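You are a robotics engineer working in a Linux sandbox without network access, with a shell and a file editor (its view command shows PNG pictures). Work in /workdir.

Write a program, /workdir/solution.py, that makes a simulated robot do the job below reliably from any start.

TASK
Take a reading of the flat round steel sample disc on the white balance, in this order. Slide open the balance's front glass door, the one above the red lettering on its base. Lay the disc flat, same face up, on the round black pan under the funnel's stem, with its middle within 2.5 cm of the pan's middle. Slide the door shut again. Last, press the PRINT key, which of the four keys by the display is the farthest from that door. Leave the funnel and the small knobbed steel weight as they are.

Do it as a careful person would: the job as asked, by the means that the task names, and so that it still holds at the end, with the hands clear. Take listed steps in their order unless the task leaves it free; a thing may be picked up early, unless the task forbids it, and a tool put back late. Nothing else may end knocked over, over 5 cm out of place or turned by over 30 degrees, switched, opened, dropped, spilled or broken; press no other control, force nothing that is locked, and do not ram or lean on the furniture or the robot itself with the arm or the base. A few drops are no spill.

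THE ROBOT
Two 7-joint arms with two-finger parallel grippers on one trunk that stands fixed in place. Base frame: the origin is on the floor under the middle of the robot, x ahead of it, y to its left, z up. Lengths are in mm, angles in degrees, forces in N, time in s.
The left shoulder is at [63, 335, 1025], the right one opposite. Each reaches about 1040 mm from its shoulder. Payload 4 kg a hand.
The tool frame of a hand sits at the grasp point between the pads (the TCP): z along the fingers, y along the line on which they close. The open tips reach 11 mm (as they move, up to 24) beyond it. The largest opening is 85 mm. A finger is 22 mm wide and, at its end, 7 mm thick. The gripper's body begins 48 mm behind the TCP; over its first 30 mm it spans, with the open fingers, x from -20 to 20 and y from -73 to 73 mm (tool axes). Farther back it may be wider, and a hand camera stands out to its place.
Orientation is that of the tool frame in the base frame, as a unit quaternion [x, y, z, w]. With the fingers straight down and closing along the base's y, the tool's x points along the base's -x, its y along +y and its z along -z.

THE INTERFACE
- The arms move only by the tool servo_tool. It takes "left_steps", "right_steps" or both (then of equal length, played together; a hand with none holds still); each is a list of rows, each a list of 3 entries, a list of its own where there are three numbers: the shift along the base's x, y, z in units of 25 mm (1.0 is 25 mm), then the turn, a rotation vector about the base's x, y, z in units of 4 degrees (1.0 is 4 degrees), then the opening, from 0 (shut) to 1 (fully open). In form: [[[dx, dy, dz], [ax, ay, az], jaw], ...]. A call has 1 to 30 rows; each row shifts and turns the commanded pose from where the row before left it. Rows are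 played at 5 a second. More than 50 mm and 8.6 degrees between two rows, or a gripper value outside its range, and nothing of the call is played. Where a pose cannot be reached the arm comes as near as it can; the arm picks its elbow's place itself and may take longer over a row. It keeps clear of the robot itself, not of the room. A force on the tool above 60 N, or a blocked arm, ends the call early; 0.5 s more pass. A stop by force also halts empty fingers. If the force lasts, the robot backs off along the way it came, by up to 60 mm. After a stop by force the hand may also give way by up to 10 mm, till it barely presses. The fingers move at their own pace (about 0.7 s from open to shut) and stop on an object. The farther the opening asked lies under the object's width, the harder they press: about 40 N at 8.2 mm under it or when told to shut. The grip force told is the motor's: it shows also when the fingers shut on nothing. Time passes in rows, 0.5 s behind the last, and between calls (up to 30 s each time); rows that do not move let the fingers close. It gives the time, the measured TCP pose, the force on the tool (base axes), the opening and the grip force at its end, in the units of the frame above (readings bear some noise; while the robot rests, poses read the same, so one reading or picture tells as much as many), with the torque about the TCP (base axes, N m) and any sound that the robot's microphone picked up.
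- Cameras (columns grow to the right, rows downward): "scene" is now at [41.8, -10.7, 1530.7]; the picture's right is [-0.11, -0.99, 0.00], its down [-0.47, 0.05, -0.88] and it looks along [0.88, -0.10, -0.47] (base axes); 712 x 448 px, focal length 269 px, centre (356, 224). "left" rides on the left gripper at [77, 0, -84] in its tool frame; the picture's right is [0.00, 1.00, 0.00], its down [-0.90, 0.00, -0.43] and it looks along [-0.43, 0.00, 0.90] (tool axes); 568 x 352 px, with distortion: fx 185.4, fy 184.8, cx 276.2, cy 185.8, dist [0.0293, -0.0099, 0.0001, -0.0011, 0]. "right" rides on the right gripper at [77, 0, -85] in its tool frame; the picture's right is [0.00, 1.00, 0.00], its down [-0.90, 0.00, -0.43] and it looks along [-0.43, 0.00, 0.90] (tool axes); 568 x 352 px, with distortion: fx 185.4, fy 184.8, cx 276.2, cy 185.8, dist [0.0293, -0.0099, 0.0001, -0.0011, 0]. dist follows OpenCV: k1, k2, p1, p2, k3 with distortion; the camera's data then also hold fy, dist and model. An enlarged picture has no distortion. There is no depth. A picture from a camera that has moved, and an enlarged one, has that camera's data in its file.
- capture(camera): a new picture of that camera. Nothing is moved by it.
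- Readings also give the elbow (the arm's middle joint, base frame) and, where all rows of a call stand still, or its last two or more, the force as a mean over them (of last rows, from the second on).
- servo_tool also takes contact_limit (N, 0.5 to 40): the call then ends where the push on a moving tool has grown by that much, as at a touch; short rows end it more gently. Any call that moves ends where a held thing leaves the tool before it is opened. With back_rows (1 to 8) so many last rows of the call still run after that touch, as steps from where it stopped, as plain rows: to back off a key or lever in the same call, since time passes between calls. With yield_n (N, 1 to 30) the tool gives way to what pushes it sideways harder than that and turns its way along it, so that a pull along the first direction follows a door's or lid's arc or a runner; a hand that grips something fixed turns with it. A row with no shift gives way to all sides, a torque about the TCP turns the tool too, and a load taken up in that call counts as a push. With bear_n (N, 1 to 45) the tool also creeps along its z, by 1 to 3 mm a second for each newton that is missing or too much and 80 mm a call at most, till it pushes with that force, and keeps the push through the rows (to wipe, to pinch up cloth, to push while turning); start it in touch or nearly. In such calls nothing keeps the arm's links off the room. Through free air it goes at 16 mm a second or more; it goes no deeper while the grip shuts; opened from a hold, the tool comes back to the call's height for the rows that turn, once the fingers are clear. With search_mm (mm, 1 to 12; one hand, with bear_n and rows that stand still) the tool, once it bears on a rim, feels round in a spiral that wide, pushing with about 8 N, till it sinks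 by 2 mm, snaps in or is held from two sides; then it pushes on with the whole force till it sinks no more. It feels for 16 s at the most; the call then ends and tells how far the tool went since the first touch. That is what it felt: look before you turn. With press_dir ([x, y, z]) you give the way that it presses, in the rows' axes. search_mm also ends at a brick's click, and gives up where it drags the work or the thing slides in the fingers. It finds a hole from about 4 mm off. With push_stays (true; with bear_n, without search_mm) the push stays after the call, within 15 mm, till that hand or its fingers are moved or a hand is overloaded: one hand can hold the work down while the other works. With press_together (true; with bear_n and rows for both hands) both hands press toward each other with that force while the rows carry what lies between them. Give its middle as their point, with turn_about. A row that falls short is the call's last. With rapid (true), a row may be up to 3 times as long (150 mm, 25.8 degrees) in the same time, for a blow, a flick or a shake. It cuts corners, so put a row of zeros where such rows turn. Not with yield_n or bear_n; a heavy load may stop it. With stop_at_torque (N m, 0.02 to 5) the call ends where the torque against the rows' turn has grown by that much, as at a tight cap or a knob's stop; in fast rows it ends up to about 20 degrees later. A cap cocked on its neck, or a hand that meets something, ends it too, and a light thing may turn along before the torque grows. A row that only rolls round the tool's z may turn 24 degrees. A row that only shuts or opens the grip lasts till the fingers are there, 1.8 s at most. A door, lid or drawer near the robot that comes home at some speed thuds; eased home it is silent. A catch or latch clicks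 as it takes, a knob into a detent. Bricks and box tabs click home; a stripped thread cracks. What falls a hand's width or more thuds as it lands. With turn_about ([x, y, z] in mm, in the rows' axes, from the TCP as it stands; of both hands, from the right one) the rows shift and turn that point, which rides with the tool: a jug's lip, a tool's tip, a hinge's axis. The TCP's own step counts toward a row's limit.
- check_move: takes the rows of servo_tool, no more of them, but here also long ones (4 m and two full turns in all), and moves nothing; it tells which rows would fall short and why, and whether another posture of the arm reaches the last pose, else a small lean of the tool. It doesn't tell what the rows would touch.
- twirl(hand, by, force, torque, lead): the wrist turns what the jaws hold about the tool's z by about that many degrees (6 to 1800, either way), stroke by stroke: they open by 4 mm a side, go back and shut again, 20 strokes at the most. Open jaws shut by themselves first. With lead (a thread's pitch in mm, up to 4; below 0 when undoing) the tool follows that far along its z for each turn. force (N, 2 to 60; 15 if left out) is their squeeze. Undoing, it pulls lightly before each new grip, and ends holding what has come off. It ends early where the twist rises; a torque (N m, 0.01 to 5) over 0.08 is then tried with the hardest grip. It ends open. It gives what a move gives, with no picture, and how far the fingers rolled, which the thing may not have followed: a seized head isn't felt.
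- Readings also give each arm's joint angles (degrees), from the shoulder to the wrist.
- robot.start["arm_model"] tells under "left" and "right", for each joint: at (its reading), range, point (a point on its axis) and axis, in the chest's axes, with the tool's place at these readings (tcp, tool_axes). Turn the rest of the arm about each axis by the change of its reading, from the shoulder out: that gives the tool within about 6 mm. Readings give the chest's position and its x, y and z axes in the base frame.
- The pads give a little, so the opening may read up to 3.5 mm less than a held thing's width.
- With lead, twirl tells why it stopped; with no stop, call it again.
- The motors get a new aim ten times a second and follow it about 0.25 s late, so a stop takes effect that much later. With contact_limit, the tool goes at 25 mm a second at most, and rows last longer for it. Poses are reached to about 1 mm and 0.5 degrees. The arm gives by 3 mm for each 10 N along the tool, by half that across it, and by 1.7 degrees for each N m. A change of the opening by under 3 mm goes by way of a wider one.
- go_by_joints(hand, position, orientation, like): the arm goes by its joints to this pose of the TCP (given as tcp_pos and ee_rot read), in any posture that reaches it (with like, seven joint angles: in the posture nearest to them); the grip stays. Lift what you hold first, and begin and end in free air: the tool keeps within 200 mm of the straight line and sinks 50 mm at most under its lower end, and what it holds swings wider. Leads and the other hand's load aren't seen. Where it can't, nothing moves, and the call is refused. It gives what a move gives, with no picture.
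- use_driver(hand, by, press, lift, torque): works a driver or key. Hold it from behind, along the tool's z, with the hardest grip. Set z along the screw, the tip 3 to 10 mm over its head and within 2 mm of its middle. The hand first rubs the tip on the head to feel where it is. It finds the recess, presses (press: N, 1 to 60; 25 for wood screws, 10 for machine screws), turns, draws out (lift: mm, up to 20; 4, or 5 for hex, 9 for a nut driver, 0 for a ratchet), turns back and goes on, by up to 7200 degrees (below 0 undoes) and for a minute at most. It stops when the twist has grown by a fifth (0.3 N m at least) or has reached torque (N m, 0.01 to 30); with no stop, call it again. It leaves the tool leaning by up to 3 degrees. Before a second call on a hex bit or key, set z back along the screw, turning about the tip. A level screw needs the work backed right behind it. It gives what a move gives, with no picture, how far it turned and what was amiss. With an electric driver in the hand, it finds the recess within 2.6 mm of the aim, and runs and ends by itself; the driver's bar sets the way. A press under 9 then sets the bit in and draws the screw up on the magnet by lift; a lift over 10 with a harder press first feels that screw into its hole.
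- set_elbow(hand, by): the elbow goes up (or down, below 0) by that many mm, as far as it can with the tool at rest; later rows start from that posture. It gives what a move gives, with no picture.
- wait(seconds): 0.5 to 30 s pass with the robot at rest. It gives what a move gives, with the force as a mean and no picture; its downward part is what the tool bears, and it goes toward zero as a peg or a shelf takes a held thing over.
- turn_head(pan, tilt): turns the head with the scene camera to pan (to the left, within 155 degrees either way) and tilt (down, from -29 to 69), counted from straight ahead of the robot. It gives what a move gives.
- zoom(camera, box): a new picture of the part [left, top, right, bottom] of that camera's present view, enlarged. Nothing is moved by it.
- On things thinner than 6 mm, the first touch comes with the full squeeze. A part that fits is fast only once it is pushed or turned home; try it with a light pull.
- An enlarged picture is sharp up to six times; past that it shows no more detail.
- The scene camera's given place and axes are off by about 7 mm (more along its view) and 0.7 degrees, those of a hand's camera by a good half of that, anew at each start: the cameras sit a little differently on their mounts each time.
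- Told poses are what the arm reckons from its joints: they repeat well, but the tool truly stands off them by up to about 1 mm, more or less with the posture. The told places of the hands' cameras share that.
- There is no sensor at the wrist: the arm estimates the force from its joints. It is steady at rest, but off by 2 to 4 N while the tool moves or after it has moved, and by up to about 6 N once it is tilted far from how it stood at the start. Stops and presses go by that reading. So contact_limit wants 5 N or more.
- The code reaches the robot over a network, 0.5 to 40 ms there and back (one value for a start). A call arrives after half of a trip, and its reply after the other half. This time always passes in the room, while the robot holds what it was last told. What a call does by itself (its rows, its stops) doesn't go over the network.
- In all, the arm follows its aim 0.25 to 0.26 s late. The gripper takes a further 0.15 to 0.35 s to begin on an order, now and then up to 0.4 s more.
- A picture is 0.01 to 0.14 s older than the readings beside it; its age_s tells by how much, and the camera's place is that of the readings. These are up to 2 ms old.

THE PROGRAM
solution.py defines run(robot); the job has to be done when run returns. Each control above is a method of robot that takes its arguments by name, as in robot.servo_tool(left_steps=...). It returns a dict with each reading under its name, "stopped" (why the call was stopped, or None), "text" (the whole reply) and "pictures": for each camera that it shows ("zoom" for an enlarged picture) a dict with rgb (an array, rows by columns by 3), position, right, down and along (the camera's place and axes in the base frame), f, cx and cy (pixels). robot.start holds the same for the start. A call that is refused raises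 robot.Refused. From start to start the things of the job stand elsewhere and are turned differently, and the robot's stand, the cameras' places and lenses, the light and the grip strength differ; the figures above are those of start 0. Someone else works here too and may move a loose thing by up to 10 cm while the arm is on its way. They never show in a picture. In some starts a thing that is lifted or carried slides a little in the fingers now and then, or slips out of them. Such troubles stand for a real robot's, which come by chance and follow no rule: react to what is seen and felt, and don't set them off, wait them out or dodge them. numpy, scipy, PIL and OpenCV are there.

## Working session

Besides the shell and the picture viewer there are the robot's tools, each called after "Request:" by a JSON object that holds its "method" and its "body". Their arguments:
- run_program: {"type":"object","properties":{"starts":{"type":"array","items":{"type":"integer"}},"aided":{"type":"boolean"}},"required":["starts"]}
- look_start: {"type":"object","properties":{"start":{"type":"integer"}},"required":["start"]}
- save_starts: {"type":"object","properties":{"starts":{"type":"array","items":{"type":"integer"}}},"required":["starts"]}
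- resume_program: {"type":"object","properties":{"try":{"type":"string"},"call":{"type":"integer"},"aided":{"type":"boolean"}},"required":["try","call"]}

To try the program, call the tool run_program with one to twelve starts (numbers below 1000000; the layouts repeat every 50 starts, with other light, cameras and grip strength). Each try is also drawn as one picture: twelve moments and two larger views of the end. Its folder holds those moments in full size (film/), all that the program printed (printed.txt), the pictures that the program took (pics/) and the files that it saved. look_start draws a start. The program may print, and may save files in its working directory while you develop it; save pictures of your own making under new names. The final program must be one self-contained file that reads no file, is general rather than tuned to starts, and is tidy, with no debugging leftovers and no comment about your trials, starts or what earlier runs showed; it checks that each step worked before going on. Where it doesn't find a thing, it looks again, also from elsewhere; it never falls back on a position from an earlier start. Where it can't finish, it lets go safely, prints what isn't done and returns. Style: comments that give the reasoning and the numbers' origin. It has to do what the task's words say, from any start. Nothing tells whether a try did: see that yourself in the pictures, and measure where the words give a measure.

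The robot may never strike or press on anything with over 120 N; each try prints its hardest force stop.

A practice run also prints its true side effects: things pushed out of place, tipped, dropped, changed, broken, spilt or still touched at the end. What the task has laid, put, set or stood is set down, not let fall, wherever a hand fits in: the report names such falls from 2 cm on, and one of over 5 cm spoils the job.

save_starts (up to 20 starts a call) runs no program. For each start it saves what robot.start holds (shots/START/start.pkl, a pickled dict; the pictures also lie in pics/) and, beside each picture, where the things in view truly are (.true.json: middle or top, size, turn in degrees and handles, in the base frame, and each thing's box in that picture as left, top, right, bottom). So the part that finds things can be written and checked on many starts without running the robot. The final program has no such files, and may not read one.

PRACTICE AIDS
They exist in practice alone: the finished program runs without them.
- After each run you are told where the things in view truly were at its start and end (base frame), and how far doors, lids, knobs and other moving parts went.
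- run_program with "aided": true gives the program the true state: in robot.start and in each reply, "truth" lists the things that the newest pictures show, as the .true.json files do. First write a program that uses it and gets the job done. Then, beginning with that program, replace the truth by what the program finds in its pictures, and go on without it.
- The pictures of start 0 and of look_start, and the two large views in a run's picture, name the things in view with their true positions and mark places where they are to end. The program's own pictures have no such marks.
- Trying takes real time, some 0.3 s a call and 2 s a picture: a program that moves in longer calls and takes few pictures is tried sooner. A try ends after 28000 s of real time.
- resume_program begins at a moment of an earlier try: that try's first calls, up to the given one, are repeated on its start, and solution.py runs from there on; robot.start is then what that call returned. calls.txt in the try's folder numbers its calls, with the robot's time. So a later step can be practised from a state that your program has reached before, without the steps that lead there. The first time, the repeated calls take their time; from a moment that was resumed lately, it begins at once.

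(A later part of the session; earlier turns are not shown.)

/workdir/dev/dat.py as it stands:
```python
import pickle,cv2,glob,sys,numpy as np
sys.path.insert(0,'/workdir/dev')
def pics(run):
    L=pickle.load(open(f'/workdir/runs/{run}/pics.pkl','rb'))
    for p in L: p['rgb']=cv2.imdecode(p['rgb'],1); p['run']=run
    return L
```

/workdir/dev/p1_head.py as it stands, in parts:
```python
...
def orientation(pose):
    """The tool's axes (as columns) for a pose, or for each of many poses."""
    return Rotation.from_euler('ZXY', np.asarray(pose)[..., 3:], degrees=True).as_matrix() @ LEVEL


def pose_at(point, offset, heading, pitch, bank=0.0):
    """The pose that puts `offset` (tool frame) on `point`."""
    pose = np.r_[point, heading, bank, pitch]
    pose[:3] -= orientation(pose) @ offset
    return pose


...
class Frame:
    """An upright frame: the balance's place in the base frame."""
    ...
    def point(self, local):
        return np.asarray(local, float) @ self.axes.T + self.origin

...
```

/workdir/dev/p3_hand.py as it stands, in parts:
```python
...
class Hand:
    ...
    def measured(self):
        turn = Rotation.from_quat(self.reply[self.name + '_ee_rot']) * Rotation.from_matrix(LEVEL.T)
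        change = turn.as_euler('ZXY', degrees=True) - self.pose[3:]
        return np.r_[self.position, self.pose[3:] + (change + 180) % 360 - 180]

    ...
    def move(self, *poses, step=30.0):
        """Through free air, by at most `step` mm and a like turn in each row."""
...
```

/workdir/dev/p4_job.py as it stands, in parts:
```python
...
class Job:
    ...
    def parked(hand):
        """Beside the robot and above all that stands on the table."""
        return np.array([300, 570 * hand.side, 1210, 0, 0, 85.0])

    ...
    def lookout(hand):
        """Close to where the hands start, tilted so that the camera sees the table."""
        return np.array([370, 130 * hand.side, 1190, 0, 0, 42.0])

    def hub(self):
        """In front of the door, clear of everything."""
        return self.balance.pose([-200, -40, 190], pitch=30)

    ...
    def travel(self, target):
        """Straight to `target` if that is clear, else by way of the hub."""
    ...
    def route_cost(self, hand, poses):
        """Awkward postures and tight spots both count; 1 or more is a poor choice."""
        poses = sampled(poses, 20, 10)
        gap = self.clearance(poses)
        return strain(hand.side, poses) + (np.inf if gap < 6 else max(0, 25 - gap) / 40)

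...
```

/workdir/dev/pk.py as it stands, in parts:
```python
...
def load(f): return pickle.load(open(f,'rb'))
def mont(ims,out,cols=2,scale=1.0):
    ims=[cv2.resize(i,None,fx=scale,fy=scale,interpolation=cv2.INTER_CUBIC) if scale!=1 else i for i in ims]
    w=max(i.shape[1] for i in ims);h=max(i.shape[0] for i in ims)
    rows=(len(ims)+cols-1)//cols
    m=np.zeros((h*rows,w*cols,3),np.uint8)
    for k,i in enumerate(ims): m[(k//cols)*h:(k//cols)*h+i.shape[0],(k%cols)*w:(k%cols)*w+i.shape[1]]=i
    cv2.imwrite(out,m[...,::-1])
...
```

View /workdir/pics/v.png

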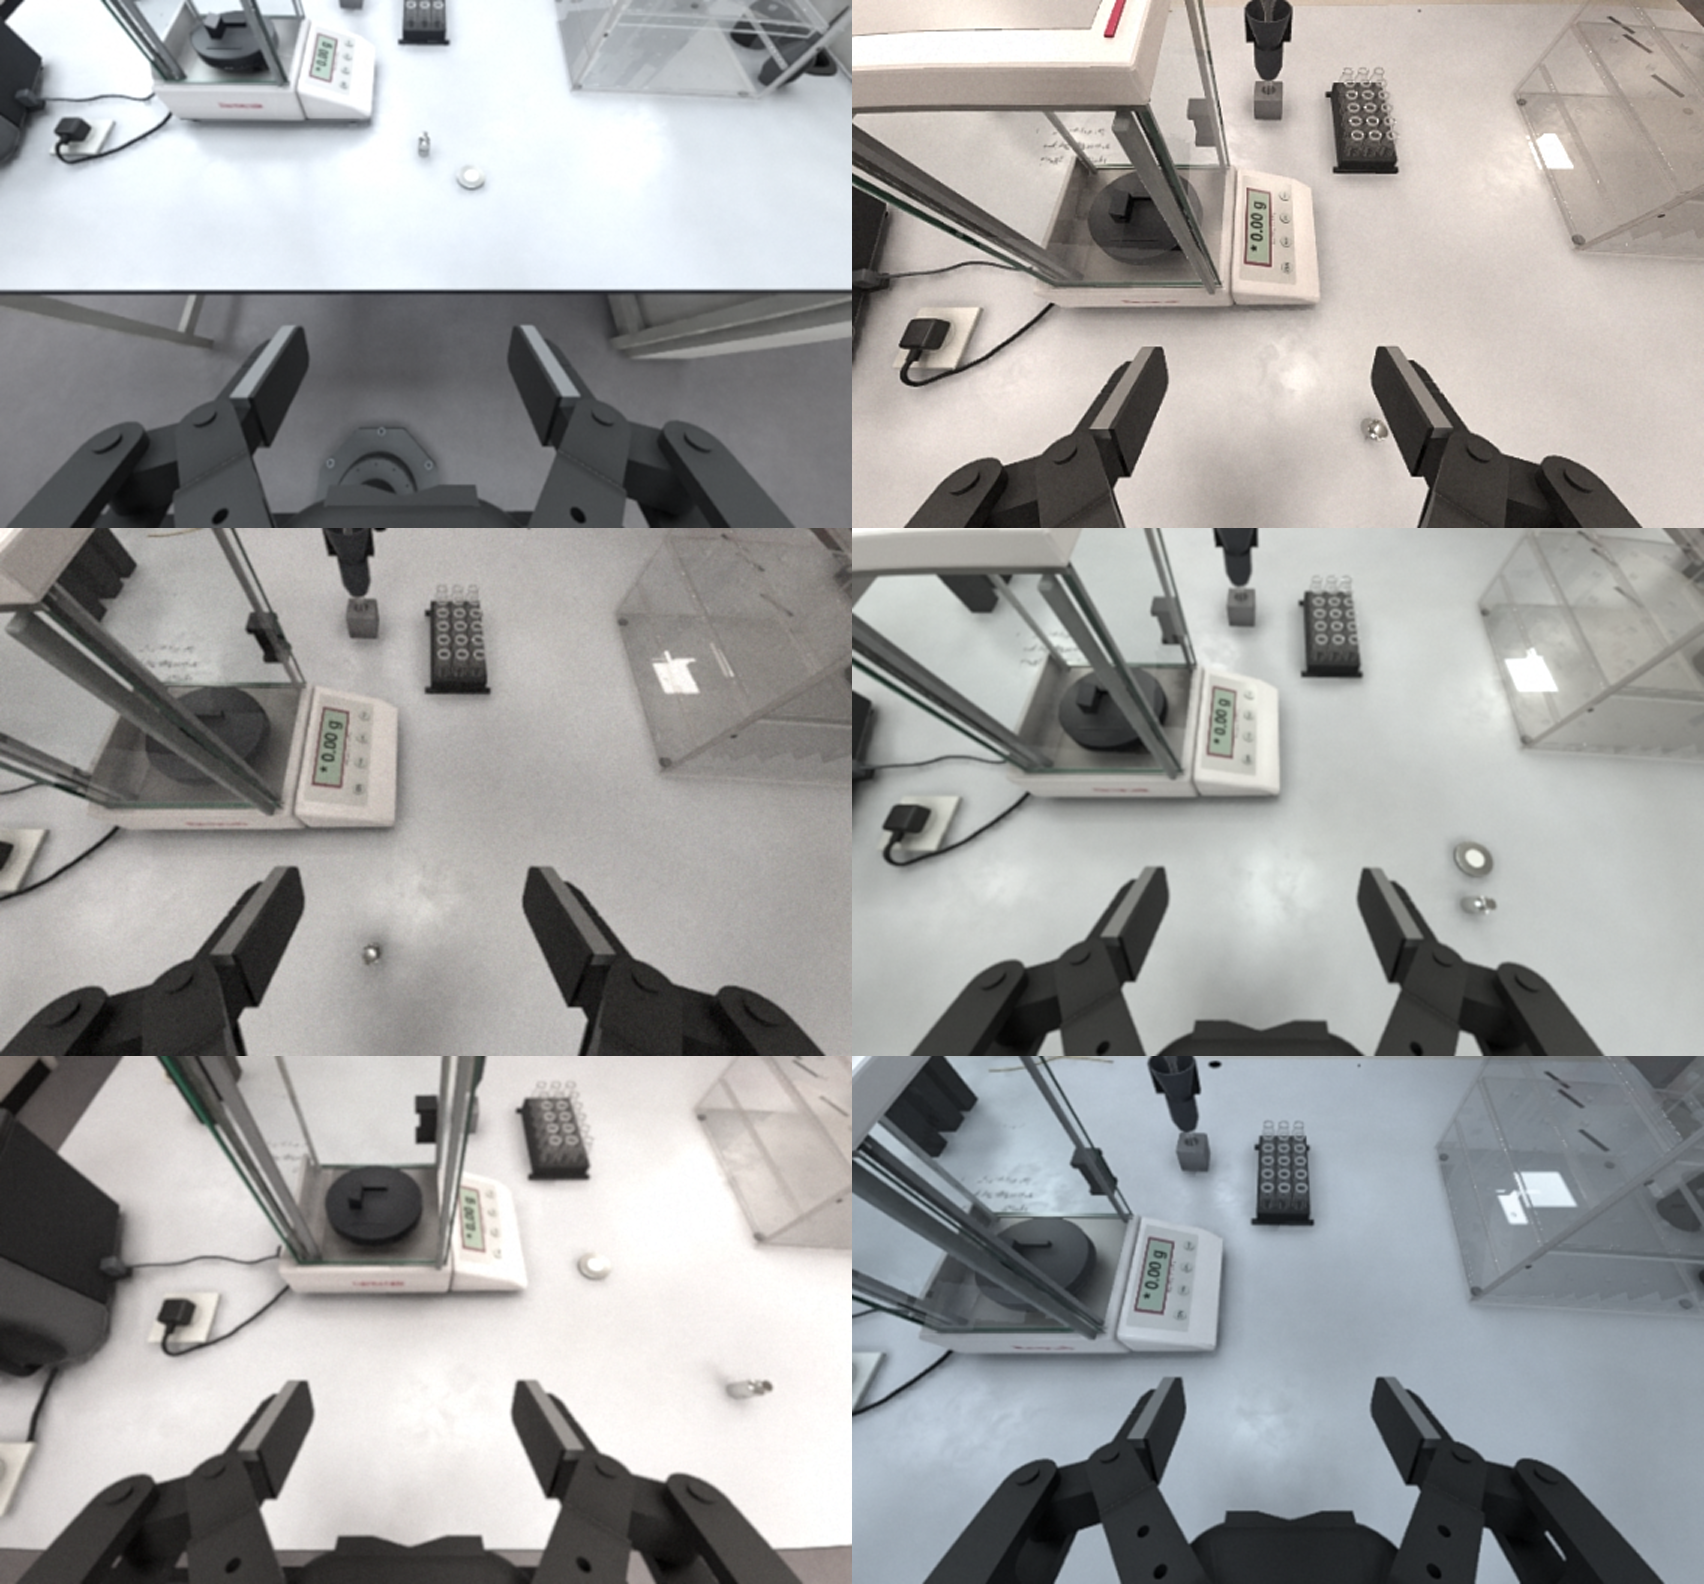

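```bash
cd /workdir; python - <<'E'
import sys; sys.path.insert(0,'dev')
from dat import *; from pk import *
from scipy.spatial.transform import Rotation as R
np.set_printoptions(precision=2,suppress=True)
for s in (7,5,6,16,2,43):
    L=pics(f'009_start{s}')
    for p in L[:3]:
        M=R.from_quat(p['rot']).as_matrix()
        print(s,p['tag'],p['cam'],p['f'],p.get('fy'),p['cx'],p['cy'],p.get('dist'),M.T@(p['position']-p['tcp']),M.T@p['along'],M.T@p['right'],p['rgb'].shape)
for s in range(0,50,4):
    d=pickle.load(open(f'shots/{s}/start.pkl','rb'))
    for h in ('left','right'):
        p=d['pictures'][h];M=R.from_quat(d[h+'_ee_rot']).as_matrix()
        print(s,h,p['f'],p['cx'],p['cy'],p['dist'],M.T@(p['position']-d[h+'_tcp_pos']),M.T@p['along'],M.T@p['right'],p['rgb'].shape)
E
```

```text
Traceback (most recent call last):
  File "<stdin>", line 8, in <module>
  File "scipy/spatial/transform/_rotation.pyx", line 1012, in scipy.spatial.transform._rotation.Rotation.from_quat
  File "scipy/spatial/transform/_rotation.pyx", line 850, in scipy.spatial.transform._rotation.Rotation.__init__
ValueError: Expected `quat` to have shape (4,) or (N, 4), got ().
```

```bash
cd /workdir; python - <<'E'
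import sys; sys.path.insert(0,'dev')
from dat import *; from pk import *
from scipy.spatial.transform import Rotation as R
np.set_printoptions(precision=2,suppress=True)
for s in (7,5,6,16,2,43):
    L=pics(f'009_start{s}')
    for p in L[:3]:
        print(s,p['tag'],p['cam'],p['f'],p.get('fy'),p['cx'],p['cy'],p.get('dist'),p['position'],p['along'],p['rgb'].shape)
for s in range(0,50,5):
    d=pickle.load(open(f'shots/{s}/start.pkl','rb'))
    for h in ('left','right'):
        p=d['pictures'][h];M=R.from_quat(d[h+'_ee_rot']).as_matrix()
        print(s,h,p['f'],p['cx'],p['cy'],p['dist'],M.T@(p['position']-d[h+'_tcp_pos']),M.T@p['along'],M.T@p['right'],p['rgb'].shape)
ims=[]
for s in (7,5,6,2,43):
    ims+=[p['rgb'] for p in pics(f'009_start{s}') if p['tag'] in('hub','fingers','bal1','bal2')]
mont(ims,'pics/v.png',4,0.85)
E
```

```text
7 lookout right 185.4 184.8 276.2 185.8 [ 0.03 -0.01  0.   -0.    0.  ] [ 358.5 -129.5 1305.4] [ 0.38 -0.   -0.92] (352, 568, 3)
7 hub left 185.4 184.8 276.2 185.8 [ 0.03 -0.01  0.   -0.    0.  ] [ 700.9  139.6 1208. ] [ 0.56 -0.   -0.83] (352, 568, 3)
7 fingers left 528.3 None 284.1 16.5 None [ 700.9  139.7 1207.8] [ 0.56 -0.   -0.83] (351, 568, 3)
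5 lookout right 185.4 184.8 276.2 185.8 [ 0.03 -0.01  0.   -0.    0.  ] [ 359.1 -130.2 1305.4] [ 0.38  0.   -0.92] (352, 568, 3)
5 hub right 185.4 184.8 276.2 185.8 [ 0.03 -0.01  0.   -0.    0.  ] [ 352.4  -10.2 1210.4] [ 0.57 -0.   -0.82] (352, 568, 3)
5 fingers right 528.3 None 284.1 16.5 None [ 352.4  -10.2 1210.5] [ 0.57 -0.   -0.82] (351, 568, 3)
6 lookout right 185.4 184.8 276.2 185.8 [ 0.03 -0.01  0.   -0.    0.  ] [ 359.9 -128.4 1304.9] [ 0.38  0.   -0.93] (352, 568, 3)
6 hub right 185.4 184.8 276.2 185.8 [ 0.03 -0.01  0.   -0.    0.  ] [ 352.7   90.6 1210.8] [ 0.57  0.   -0.82] (352, 568, 3)
6 fingers right 528.3 None 284.1 16.5 None [ 352.7   90.9 1210.7] [ 0.57  0.   -0.82] (351, 568, 3)
16 lookout right 185.4 184.8 276.2 185.8 [ 0.03 -0.01  0.   -0.    0.  ] [ 359.  -131.1 1304.5] [ 0.38  0.   -0.93] (352, 568, 3)
2 lookout right 185.4 184.8 276.2 185.8 [ 0.03 -0.01  0.   -0.    0.  ] [ 357.7 -129.8 1305.4] [ 0.38  0.   -0.92] (352, 568, 3)
2 hub right 185.4 184.8 276.2 185.8 [ 0.03 -0.01  0.   -0.    0.  ] [ 451.5 -110.8 1209.5] [ 0.57 -0.   -0.82] (352, 568, 3)
2 fingers right 528.3 None 284.1 16.5 None [ 451.4 -110.8 1209.6] [ 0.57  0.   -0.82] (351, 568, 3)
43 lookout right 185.4 184.8 276.2 185.8 [ 0.03 -0.01  0.   -0.    0.  ] [ 357.5 -129.4 1304.8] [ 0.38 -0.   -0.92] (352, 568, 3)
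43 hub right 185.4 184.8 276.2 185.8 [ 0.03 -0.01  0.   -0.    0.  ] [ 351.5  140.3 1209.3] [ 0.57 -0.   -0.82] (352, 568, 3)
43 fingers right 528.3 None 284.1 16.5 None [ 351.5  140.3 1209. ] [ 0.57 -0.   -0.82] (351, 568, 3)
0 left 185.4 276.2 185.8 [ 0.03 -0.01  0.   -0.    0.  ] [ 76.4   0.5 -83. ] [-0.43 -0.    0.9 ] [-0.  1.  0.] (352, 568, 3)
0 right 185.4 276.2 185.8 [ 0.03 -0.01  0.   -0.    0.  ] [ 77.1    0.15 -85.7 ] [-0.43  0.    0.9 ] [ 0.  1. -0.] (352, 568, 3)
5 left 185.4 276.2 185.8 [ 0.03 -0.01  0.   -0.    0.  ] [ 77.8   -0.34 -82.1 ] [-0.43 -0.    0.9 ] [-0.  1.  0.] (352, 568, 3)
5 right 185.4 276.2 185.8 [ 0.03 -0.01  0.   -0.    0.  ] [ 76.7  -0.5 -85.9] [-0.43 -0.    0.9 ] [0. 1. 0.] (352, 568, 3)
10 left 185.4 276.2 185.8 [ 0.03 -0.01  0.   -0.    0.  ] [ 76.56  -0.72 -82.55] [-0.43 -0.    0.9 ] [0. 1. 0.] (352, 568, 3)
10 right 185.4 276.2 185.8 [ 0.03 -0.01  0.   -0.    0.  ] [ 76.3   -0.11 -86.1 ] [-0.43  0.    0.9 ] [ 0.  1. -0.] (352, 568, 3)
15 left 185.4 276.2 185.8 [ 0.03 -0.01  0.   -0.    0.  ] [ 76.83  -1.15 -83.15] [-0.43  0.    0.9 ] [ 0.  1. -0.] (352, 568, 3)
15 right 185.4 276.2 185.8 [ 0.03 -0.01  0.   -0.    0.  ] [ 76.43  -0.23 -85.75] [-0.43 -0.    0.9 ] [0. 1. 0.] (352, 568, 3)
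20 left 185.4 276.2 185.8 [ 0.03 -0.01  0.   -0.    0.  ] [ 76.67   0.45 -82.85] [-0.43 -0.    0.9 ] [0. 1. 0.] (352, 568, 3)
20 right 185.4 276.2 185.8 [ 0.03 -0.01  0.   -0.    0.  ] [ 77.3   0.5 -85.6] [-0.43 -0.    0.9 ] [0. 1. 0.] (352, 568, 3)
25 left 185.4 276.2 185.8 [ 0.03 -0.01  0.   -0.    0.  ] [ 77.3   0.7 -82.9] [-0.43 -0.    0.9 ] [-0.  1.  0.] (352, 568, 3)
25 right 185.4 276.2 185.8 [ 0.03 -0.01  0.   -0.    0.  ] [ 77.3  -0.1 -86.1] [-0.43 -0.    0.9 ] [-0.  1.  0.] (352, 568, 3)
30 left 185.4 276.2 185.8 [ 0.03 -0.01  0.   -0.    0.  ] [ 77.6   0.4 -82.6] [-0.43 -0.    0.9 ] [-0.  1.  0.] (352, 568, 3)
30 right 185.4 276.2 185.8 [ 0.03 -0.01  0.   -0.    0.  ] [ 77.5   -0.22 -85.7 ] [-0.43 -0.    0.9 ] [-0.  1.  0.] (352, 568, 3)
35 left 185.4 276.2 185.8 [ 0.03 -0.01  0.   -0.    0.  ] [ 76.04   0.75 -82.95] [-0.43  0.    0.9 ] [0. 1. 0.] (352, 568, 3)
35 right 185.4 276.2 185.8 [ 0.03 -0.01  0.   -0.    0.  ] [ 76.9    0.32 -85.7 ] [-0.43  0.    0.9 ] [0. 1. 0.] (352, 568, 3)
40 left 185.4 276.2 185.8 [ 0.03 -0.01  0.   -0.    0.  ] [ 77.57   0.25 -82.95] [-0.43 -0.    0.9 ] [-0.  1. -0.] (352, 568, 3)
40 right 185.4 276.2 185.8 [ 0.03 -0.01  0.   -0.    0.  ] [ 76.9   -0.35 -85.8 ] [-0.43 -0.    0.9 ] [-0.  1. -0.] (352, 568, 3)
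45 left 185.4 276.2 185.8 [ 0.03 -0.01  0.   -0.    0.  ] [ 76.3   0.4 -82.8] [-0.43 -0.    0.9 ] [-0.  1.  0.] (352, 568, 3)
45 right 185.4 276.2 185.8 [ 0.03 -0.01  0.   -0.    0.  ] [ 76.7   0.4 -85.8] [-0.43 -0.    0.9 ] [-0.  1.  0.] (352, 568, 3)
```

View /workdir/pics/v.png

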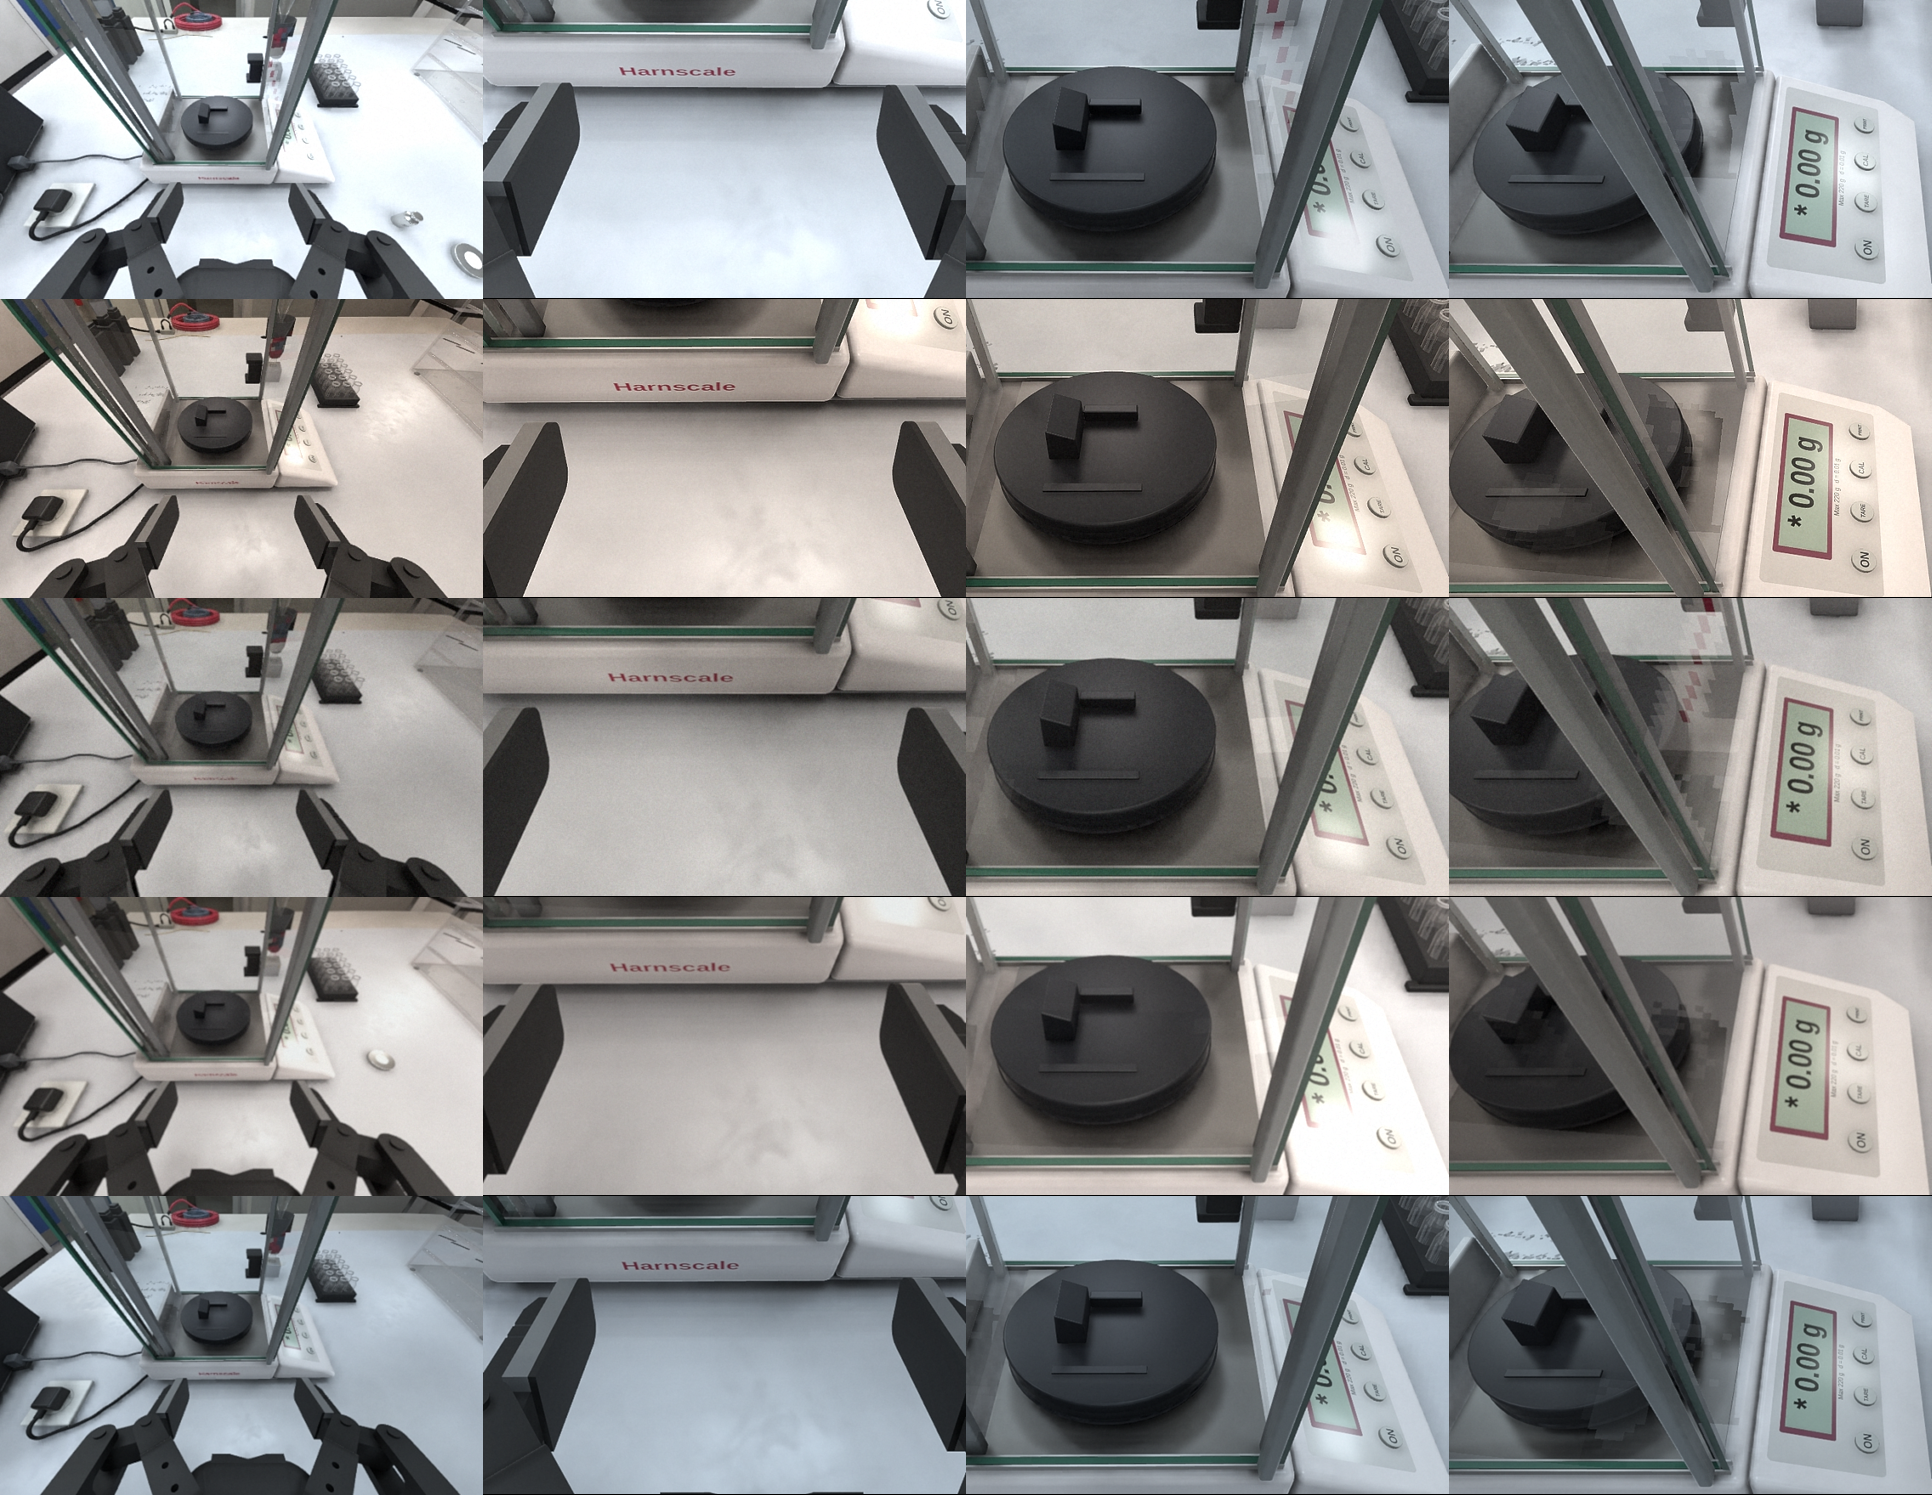

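```bash
cd /workdir; python - <<'E'
import sys; sys.path.insert(0,'dev')
from dat import *; from pk import *
ims=[]
for s in (7,5,6,2,43):
    L=pics(f'009_start{s}')
    D=[p['rgb'] for p in L if p['tag']=='disc']
    if len(D)<6: D=D+D
    ims+=[D[0],D[2],D[3],D[5]]+[p['rgb'] for p in L if p['tag'] in('held','onpan')][:2]
mont(ims,'pics/v.png',6,0.58)
E
```

```text
(no output)
```

View /workdir/pics/v.png

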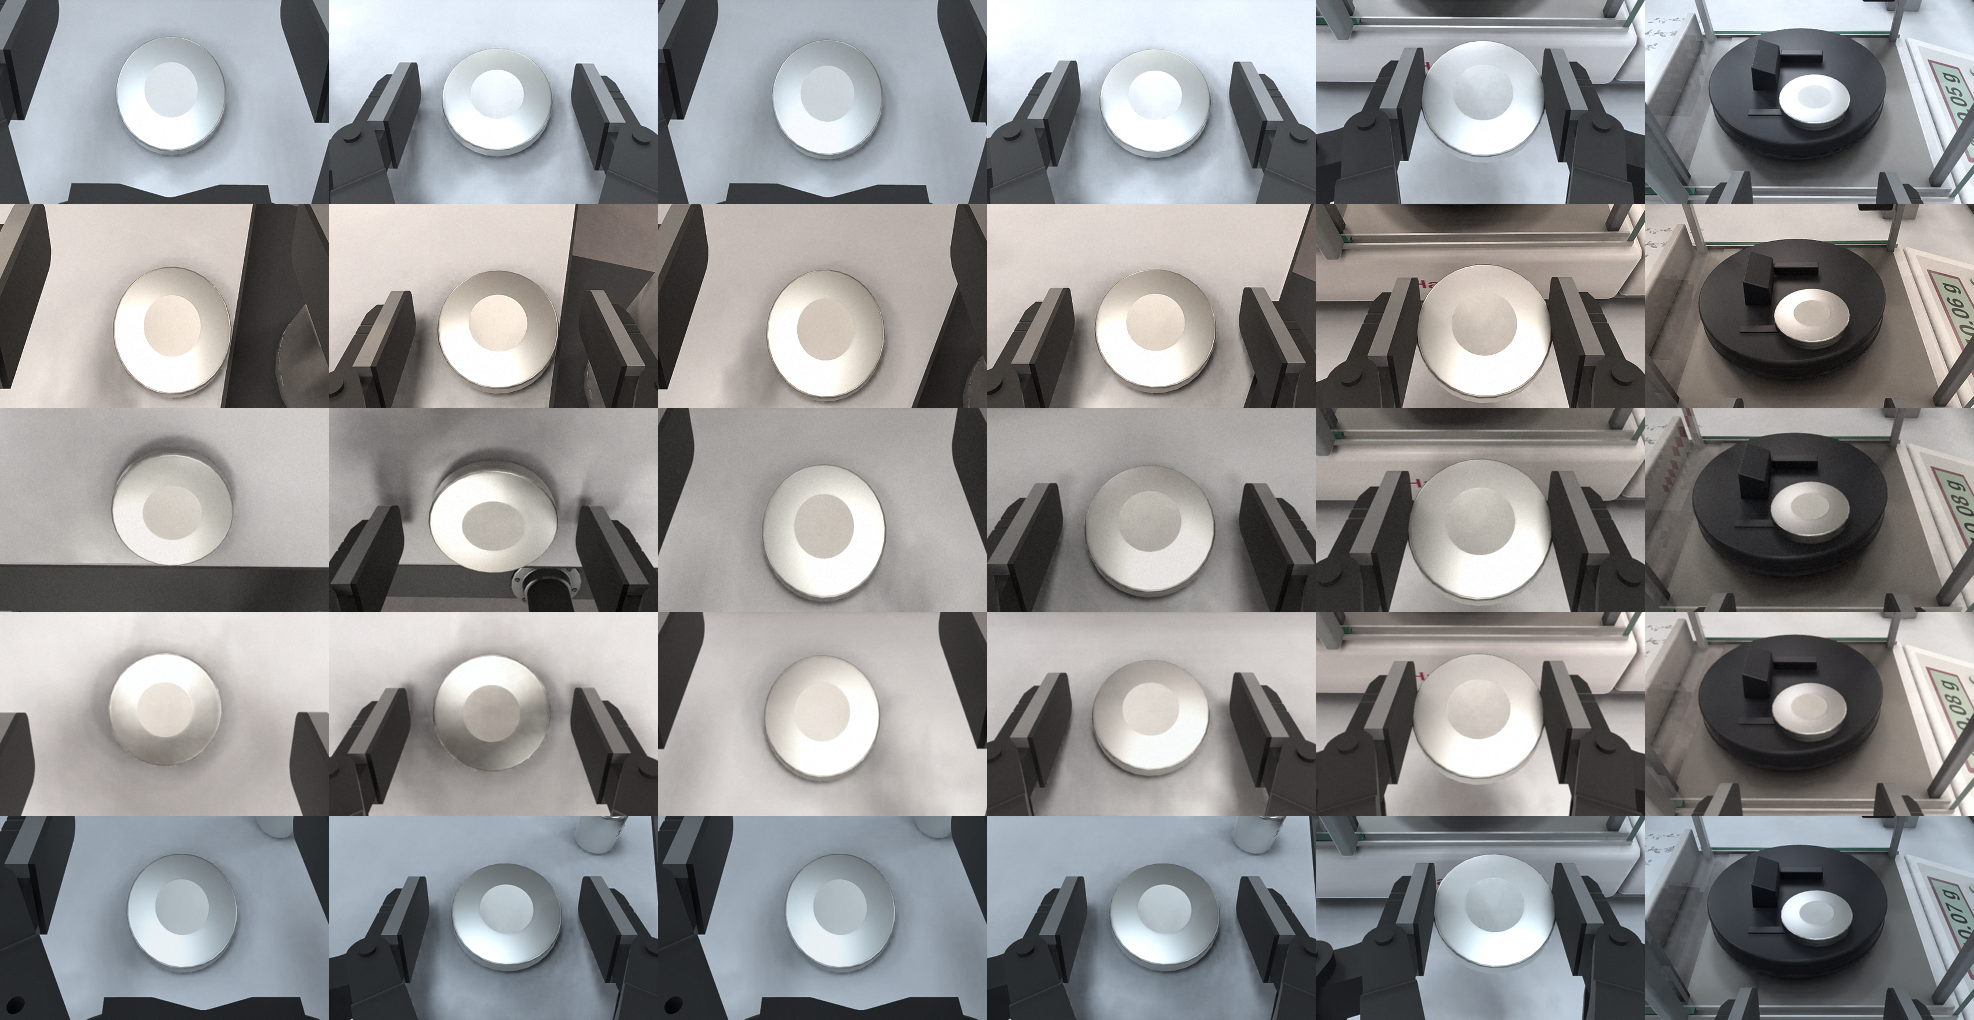

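```bash
cd /workdir
cat > dev/collect.py <<'E'

# ---- DEV: data collection
import pickle, traceback
CAM=np.array([77,0,-85.0])
def run(robot):
    pics=[]; truth={}; log=open('log.txt','w')
    def note(rep):
        for t in rep.get('truth') or []: truth[t['name']]=t
    note(robot.start)
    job=Job(robot)
    def keep(rep,tag,kind):
        note(rep); h=job.hand
        p=dict(list(rep['pictures'].values())[0]); p['rgb']=cv2.imencode('.png',p['rgb'])[1]
        p.update(tag=tag,cam=h.name,kind=kind,truth={t['name']:t for t in rep.get('truth') or []},pose=h.measured(),cmd=h.pose.copy(),width=h.width,joints=h.reply[h.name+'_joint angles'])
        pics.append(p); print(tag,h.name,h.reply['clock'],np.round(p['pose']),[int(j) for j in p['joints']],file=log,flush=True)
    def snap(tag): keep(robot.capture(camera=job.hand.name),tag,'capture')
    def zoom_on(P,radius,tag):
        h=job.hand
        v=orientation(h.pose).T@(np.array(P)-h.pose[:3])-CAM
        x=v[1]; y=-0.9033*v[0]-0.429*v[2]; z=-0.429*v[0]+0.9033*v[2]
        u=276.2+185.4*x/z; w=185.8+185*y/z; hh=max(30,185*radius/z); hw=hh*568/352
        if z<0 or not(0<u<568 and 0<w<352): return
        hw=min(hw,284);hh=min(hh,176)
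        u=np.clip(u,hw,568-hw); w=np.clip(w,hh,352-hh)
        keep(robot.zoom(camera=h.name,box=[int(u-hw),int(w-hh),int(u+hw),int(w+hh)]),tag,'zoom')
    def bring_in(hand):
        job.hand=hand
        ready=np.r_[340,140*hand.side,1200,0,0,90.0]
        hand.move(ready)
        like=[44,3,11,74,0,101,-33]
        if np.abs(np.array(hand.reply[hand.name+'_joint angles'])-like).max()>15:
            print('posture',[int(j) for j in hand.reply[hand.name+'_joint angles']],file=log)
            hand.reply=robot.go_by_joints(hand=hand.name,position=ready[:3].tolist(),orientation=Rotation.from_matrix(orientation(ready)).as_quat().tolist(),like=like)
            print('->',[int(j) for j in hand.reply[hand.name+'_joint angles']],hand.reply['stopped'],hand.reply['text'][:100],file=log)
            hand.pose=hand.measured()
        hand.move(job.lookout(hand))
    def look_over(point,tag):
        hand=job.hand; opts=[]
        for pitch,heading in itertools.product((90,75,60,45),(0,-25,25)):
            pose=pose_at(point,[27,0,290],heading,pitch); pose[0]=max(pose[0],330)
            opts.append((job.route_cost(hand,[pose,pose])+(90-pitch)/100+abs(heading)/200,pose))
        job.travel(min(opts,key=lambda o:o[0])[1]); snap(tag)
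    Job.lookout=staticmethod(lambda hand: np.array([370,190*hand.side,1190,0,0,42.0]))
    Job.hub=lambda s: s.balance.pose([-200,-40,190],pitch=40)
    try:
        job.left.move(job.parked(job.left)); bring_in(job.right); snap('lookout')
        D=truth['balance front door']['centre']; B=job.balance=Frame([D[0]+95,D[1]+9,910,0])
        zoom_on(B.point([0,-145,63]),90,'bal0')
        job.travel(B.pose([-190,-190,170],pitch=40)); zoom_on(B.point([0,-150,60]),70,'bal2')
        job.travel(job.hub()); snap('hub'); keep(robot.zoom(camera='right',box=[156,180,396,329]),'fingers','zoom'); zoom_on(B.point([-20,-20,85]),95,'bal1')
        look_over(B.point([-240,-100,0]),'over')
        disc=lambda: np.array(truth['steel sample disc']['centre'])
        if 'steel sample disc' in truth: zoom_on(disc(),50,'disc')
        look_over(B.point([-200,-420,0]),'over'); zoom_on(disc(),50,'disc')
        look_over(disc(),'overdisc'); zoom_on(disc(),50,'disc')
        job.travel(job.lookout(job.right)); job.right.move(job.parked(job.right)); bring_in(job.left)
        job.travel(job.hub()); keep(robot.zoom(camera='left',box=[156,180,396,329]),'fingers','zoom'); zoom_on(B.point([-20,-20,85]),95,'bal1')
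        look_over(B.point([-260,100,0]),'over'); zoom_on(disc(),50,'disc')
    except Exception as e: print('EXC',repr(e)[:300]); traceback.print_exc(file=log)
    finally:
        for p in pics: p['all']=truth
        pickle.dump(pics,open('pics.pkl','wb'))
E
cat dev/p1_head.py dev/p3_hand.py dev/p4_job.py dev/collect.py > solution.py
```

```text
(no output)
```

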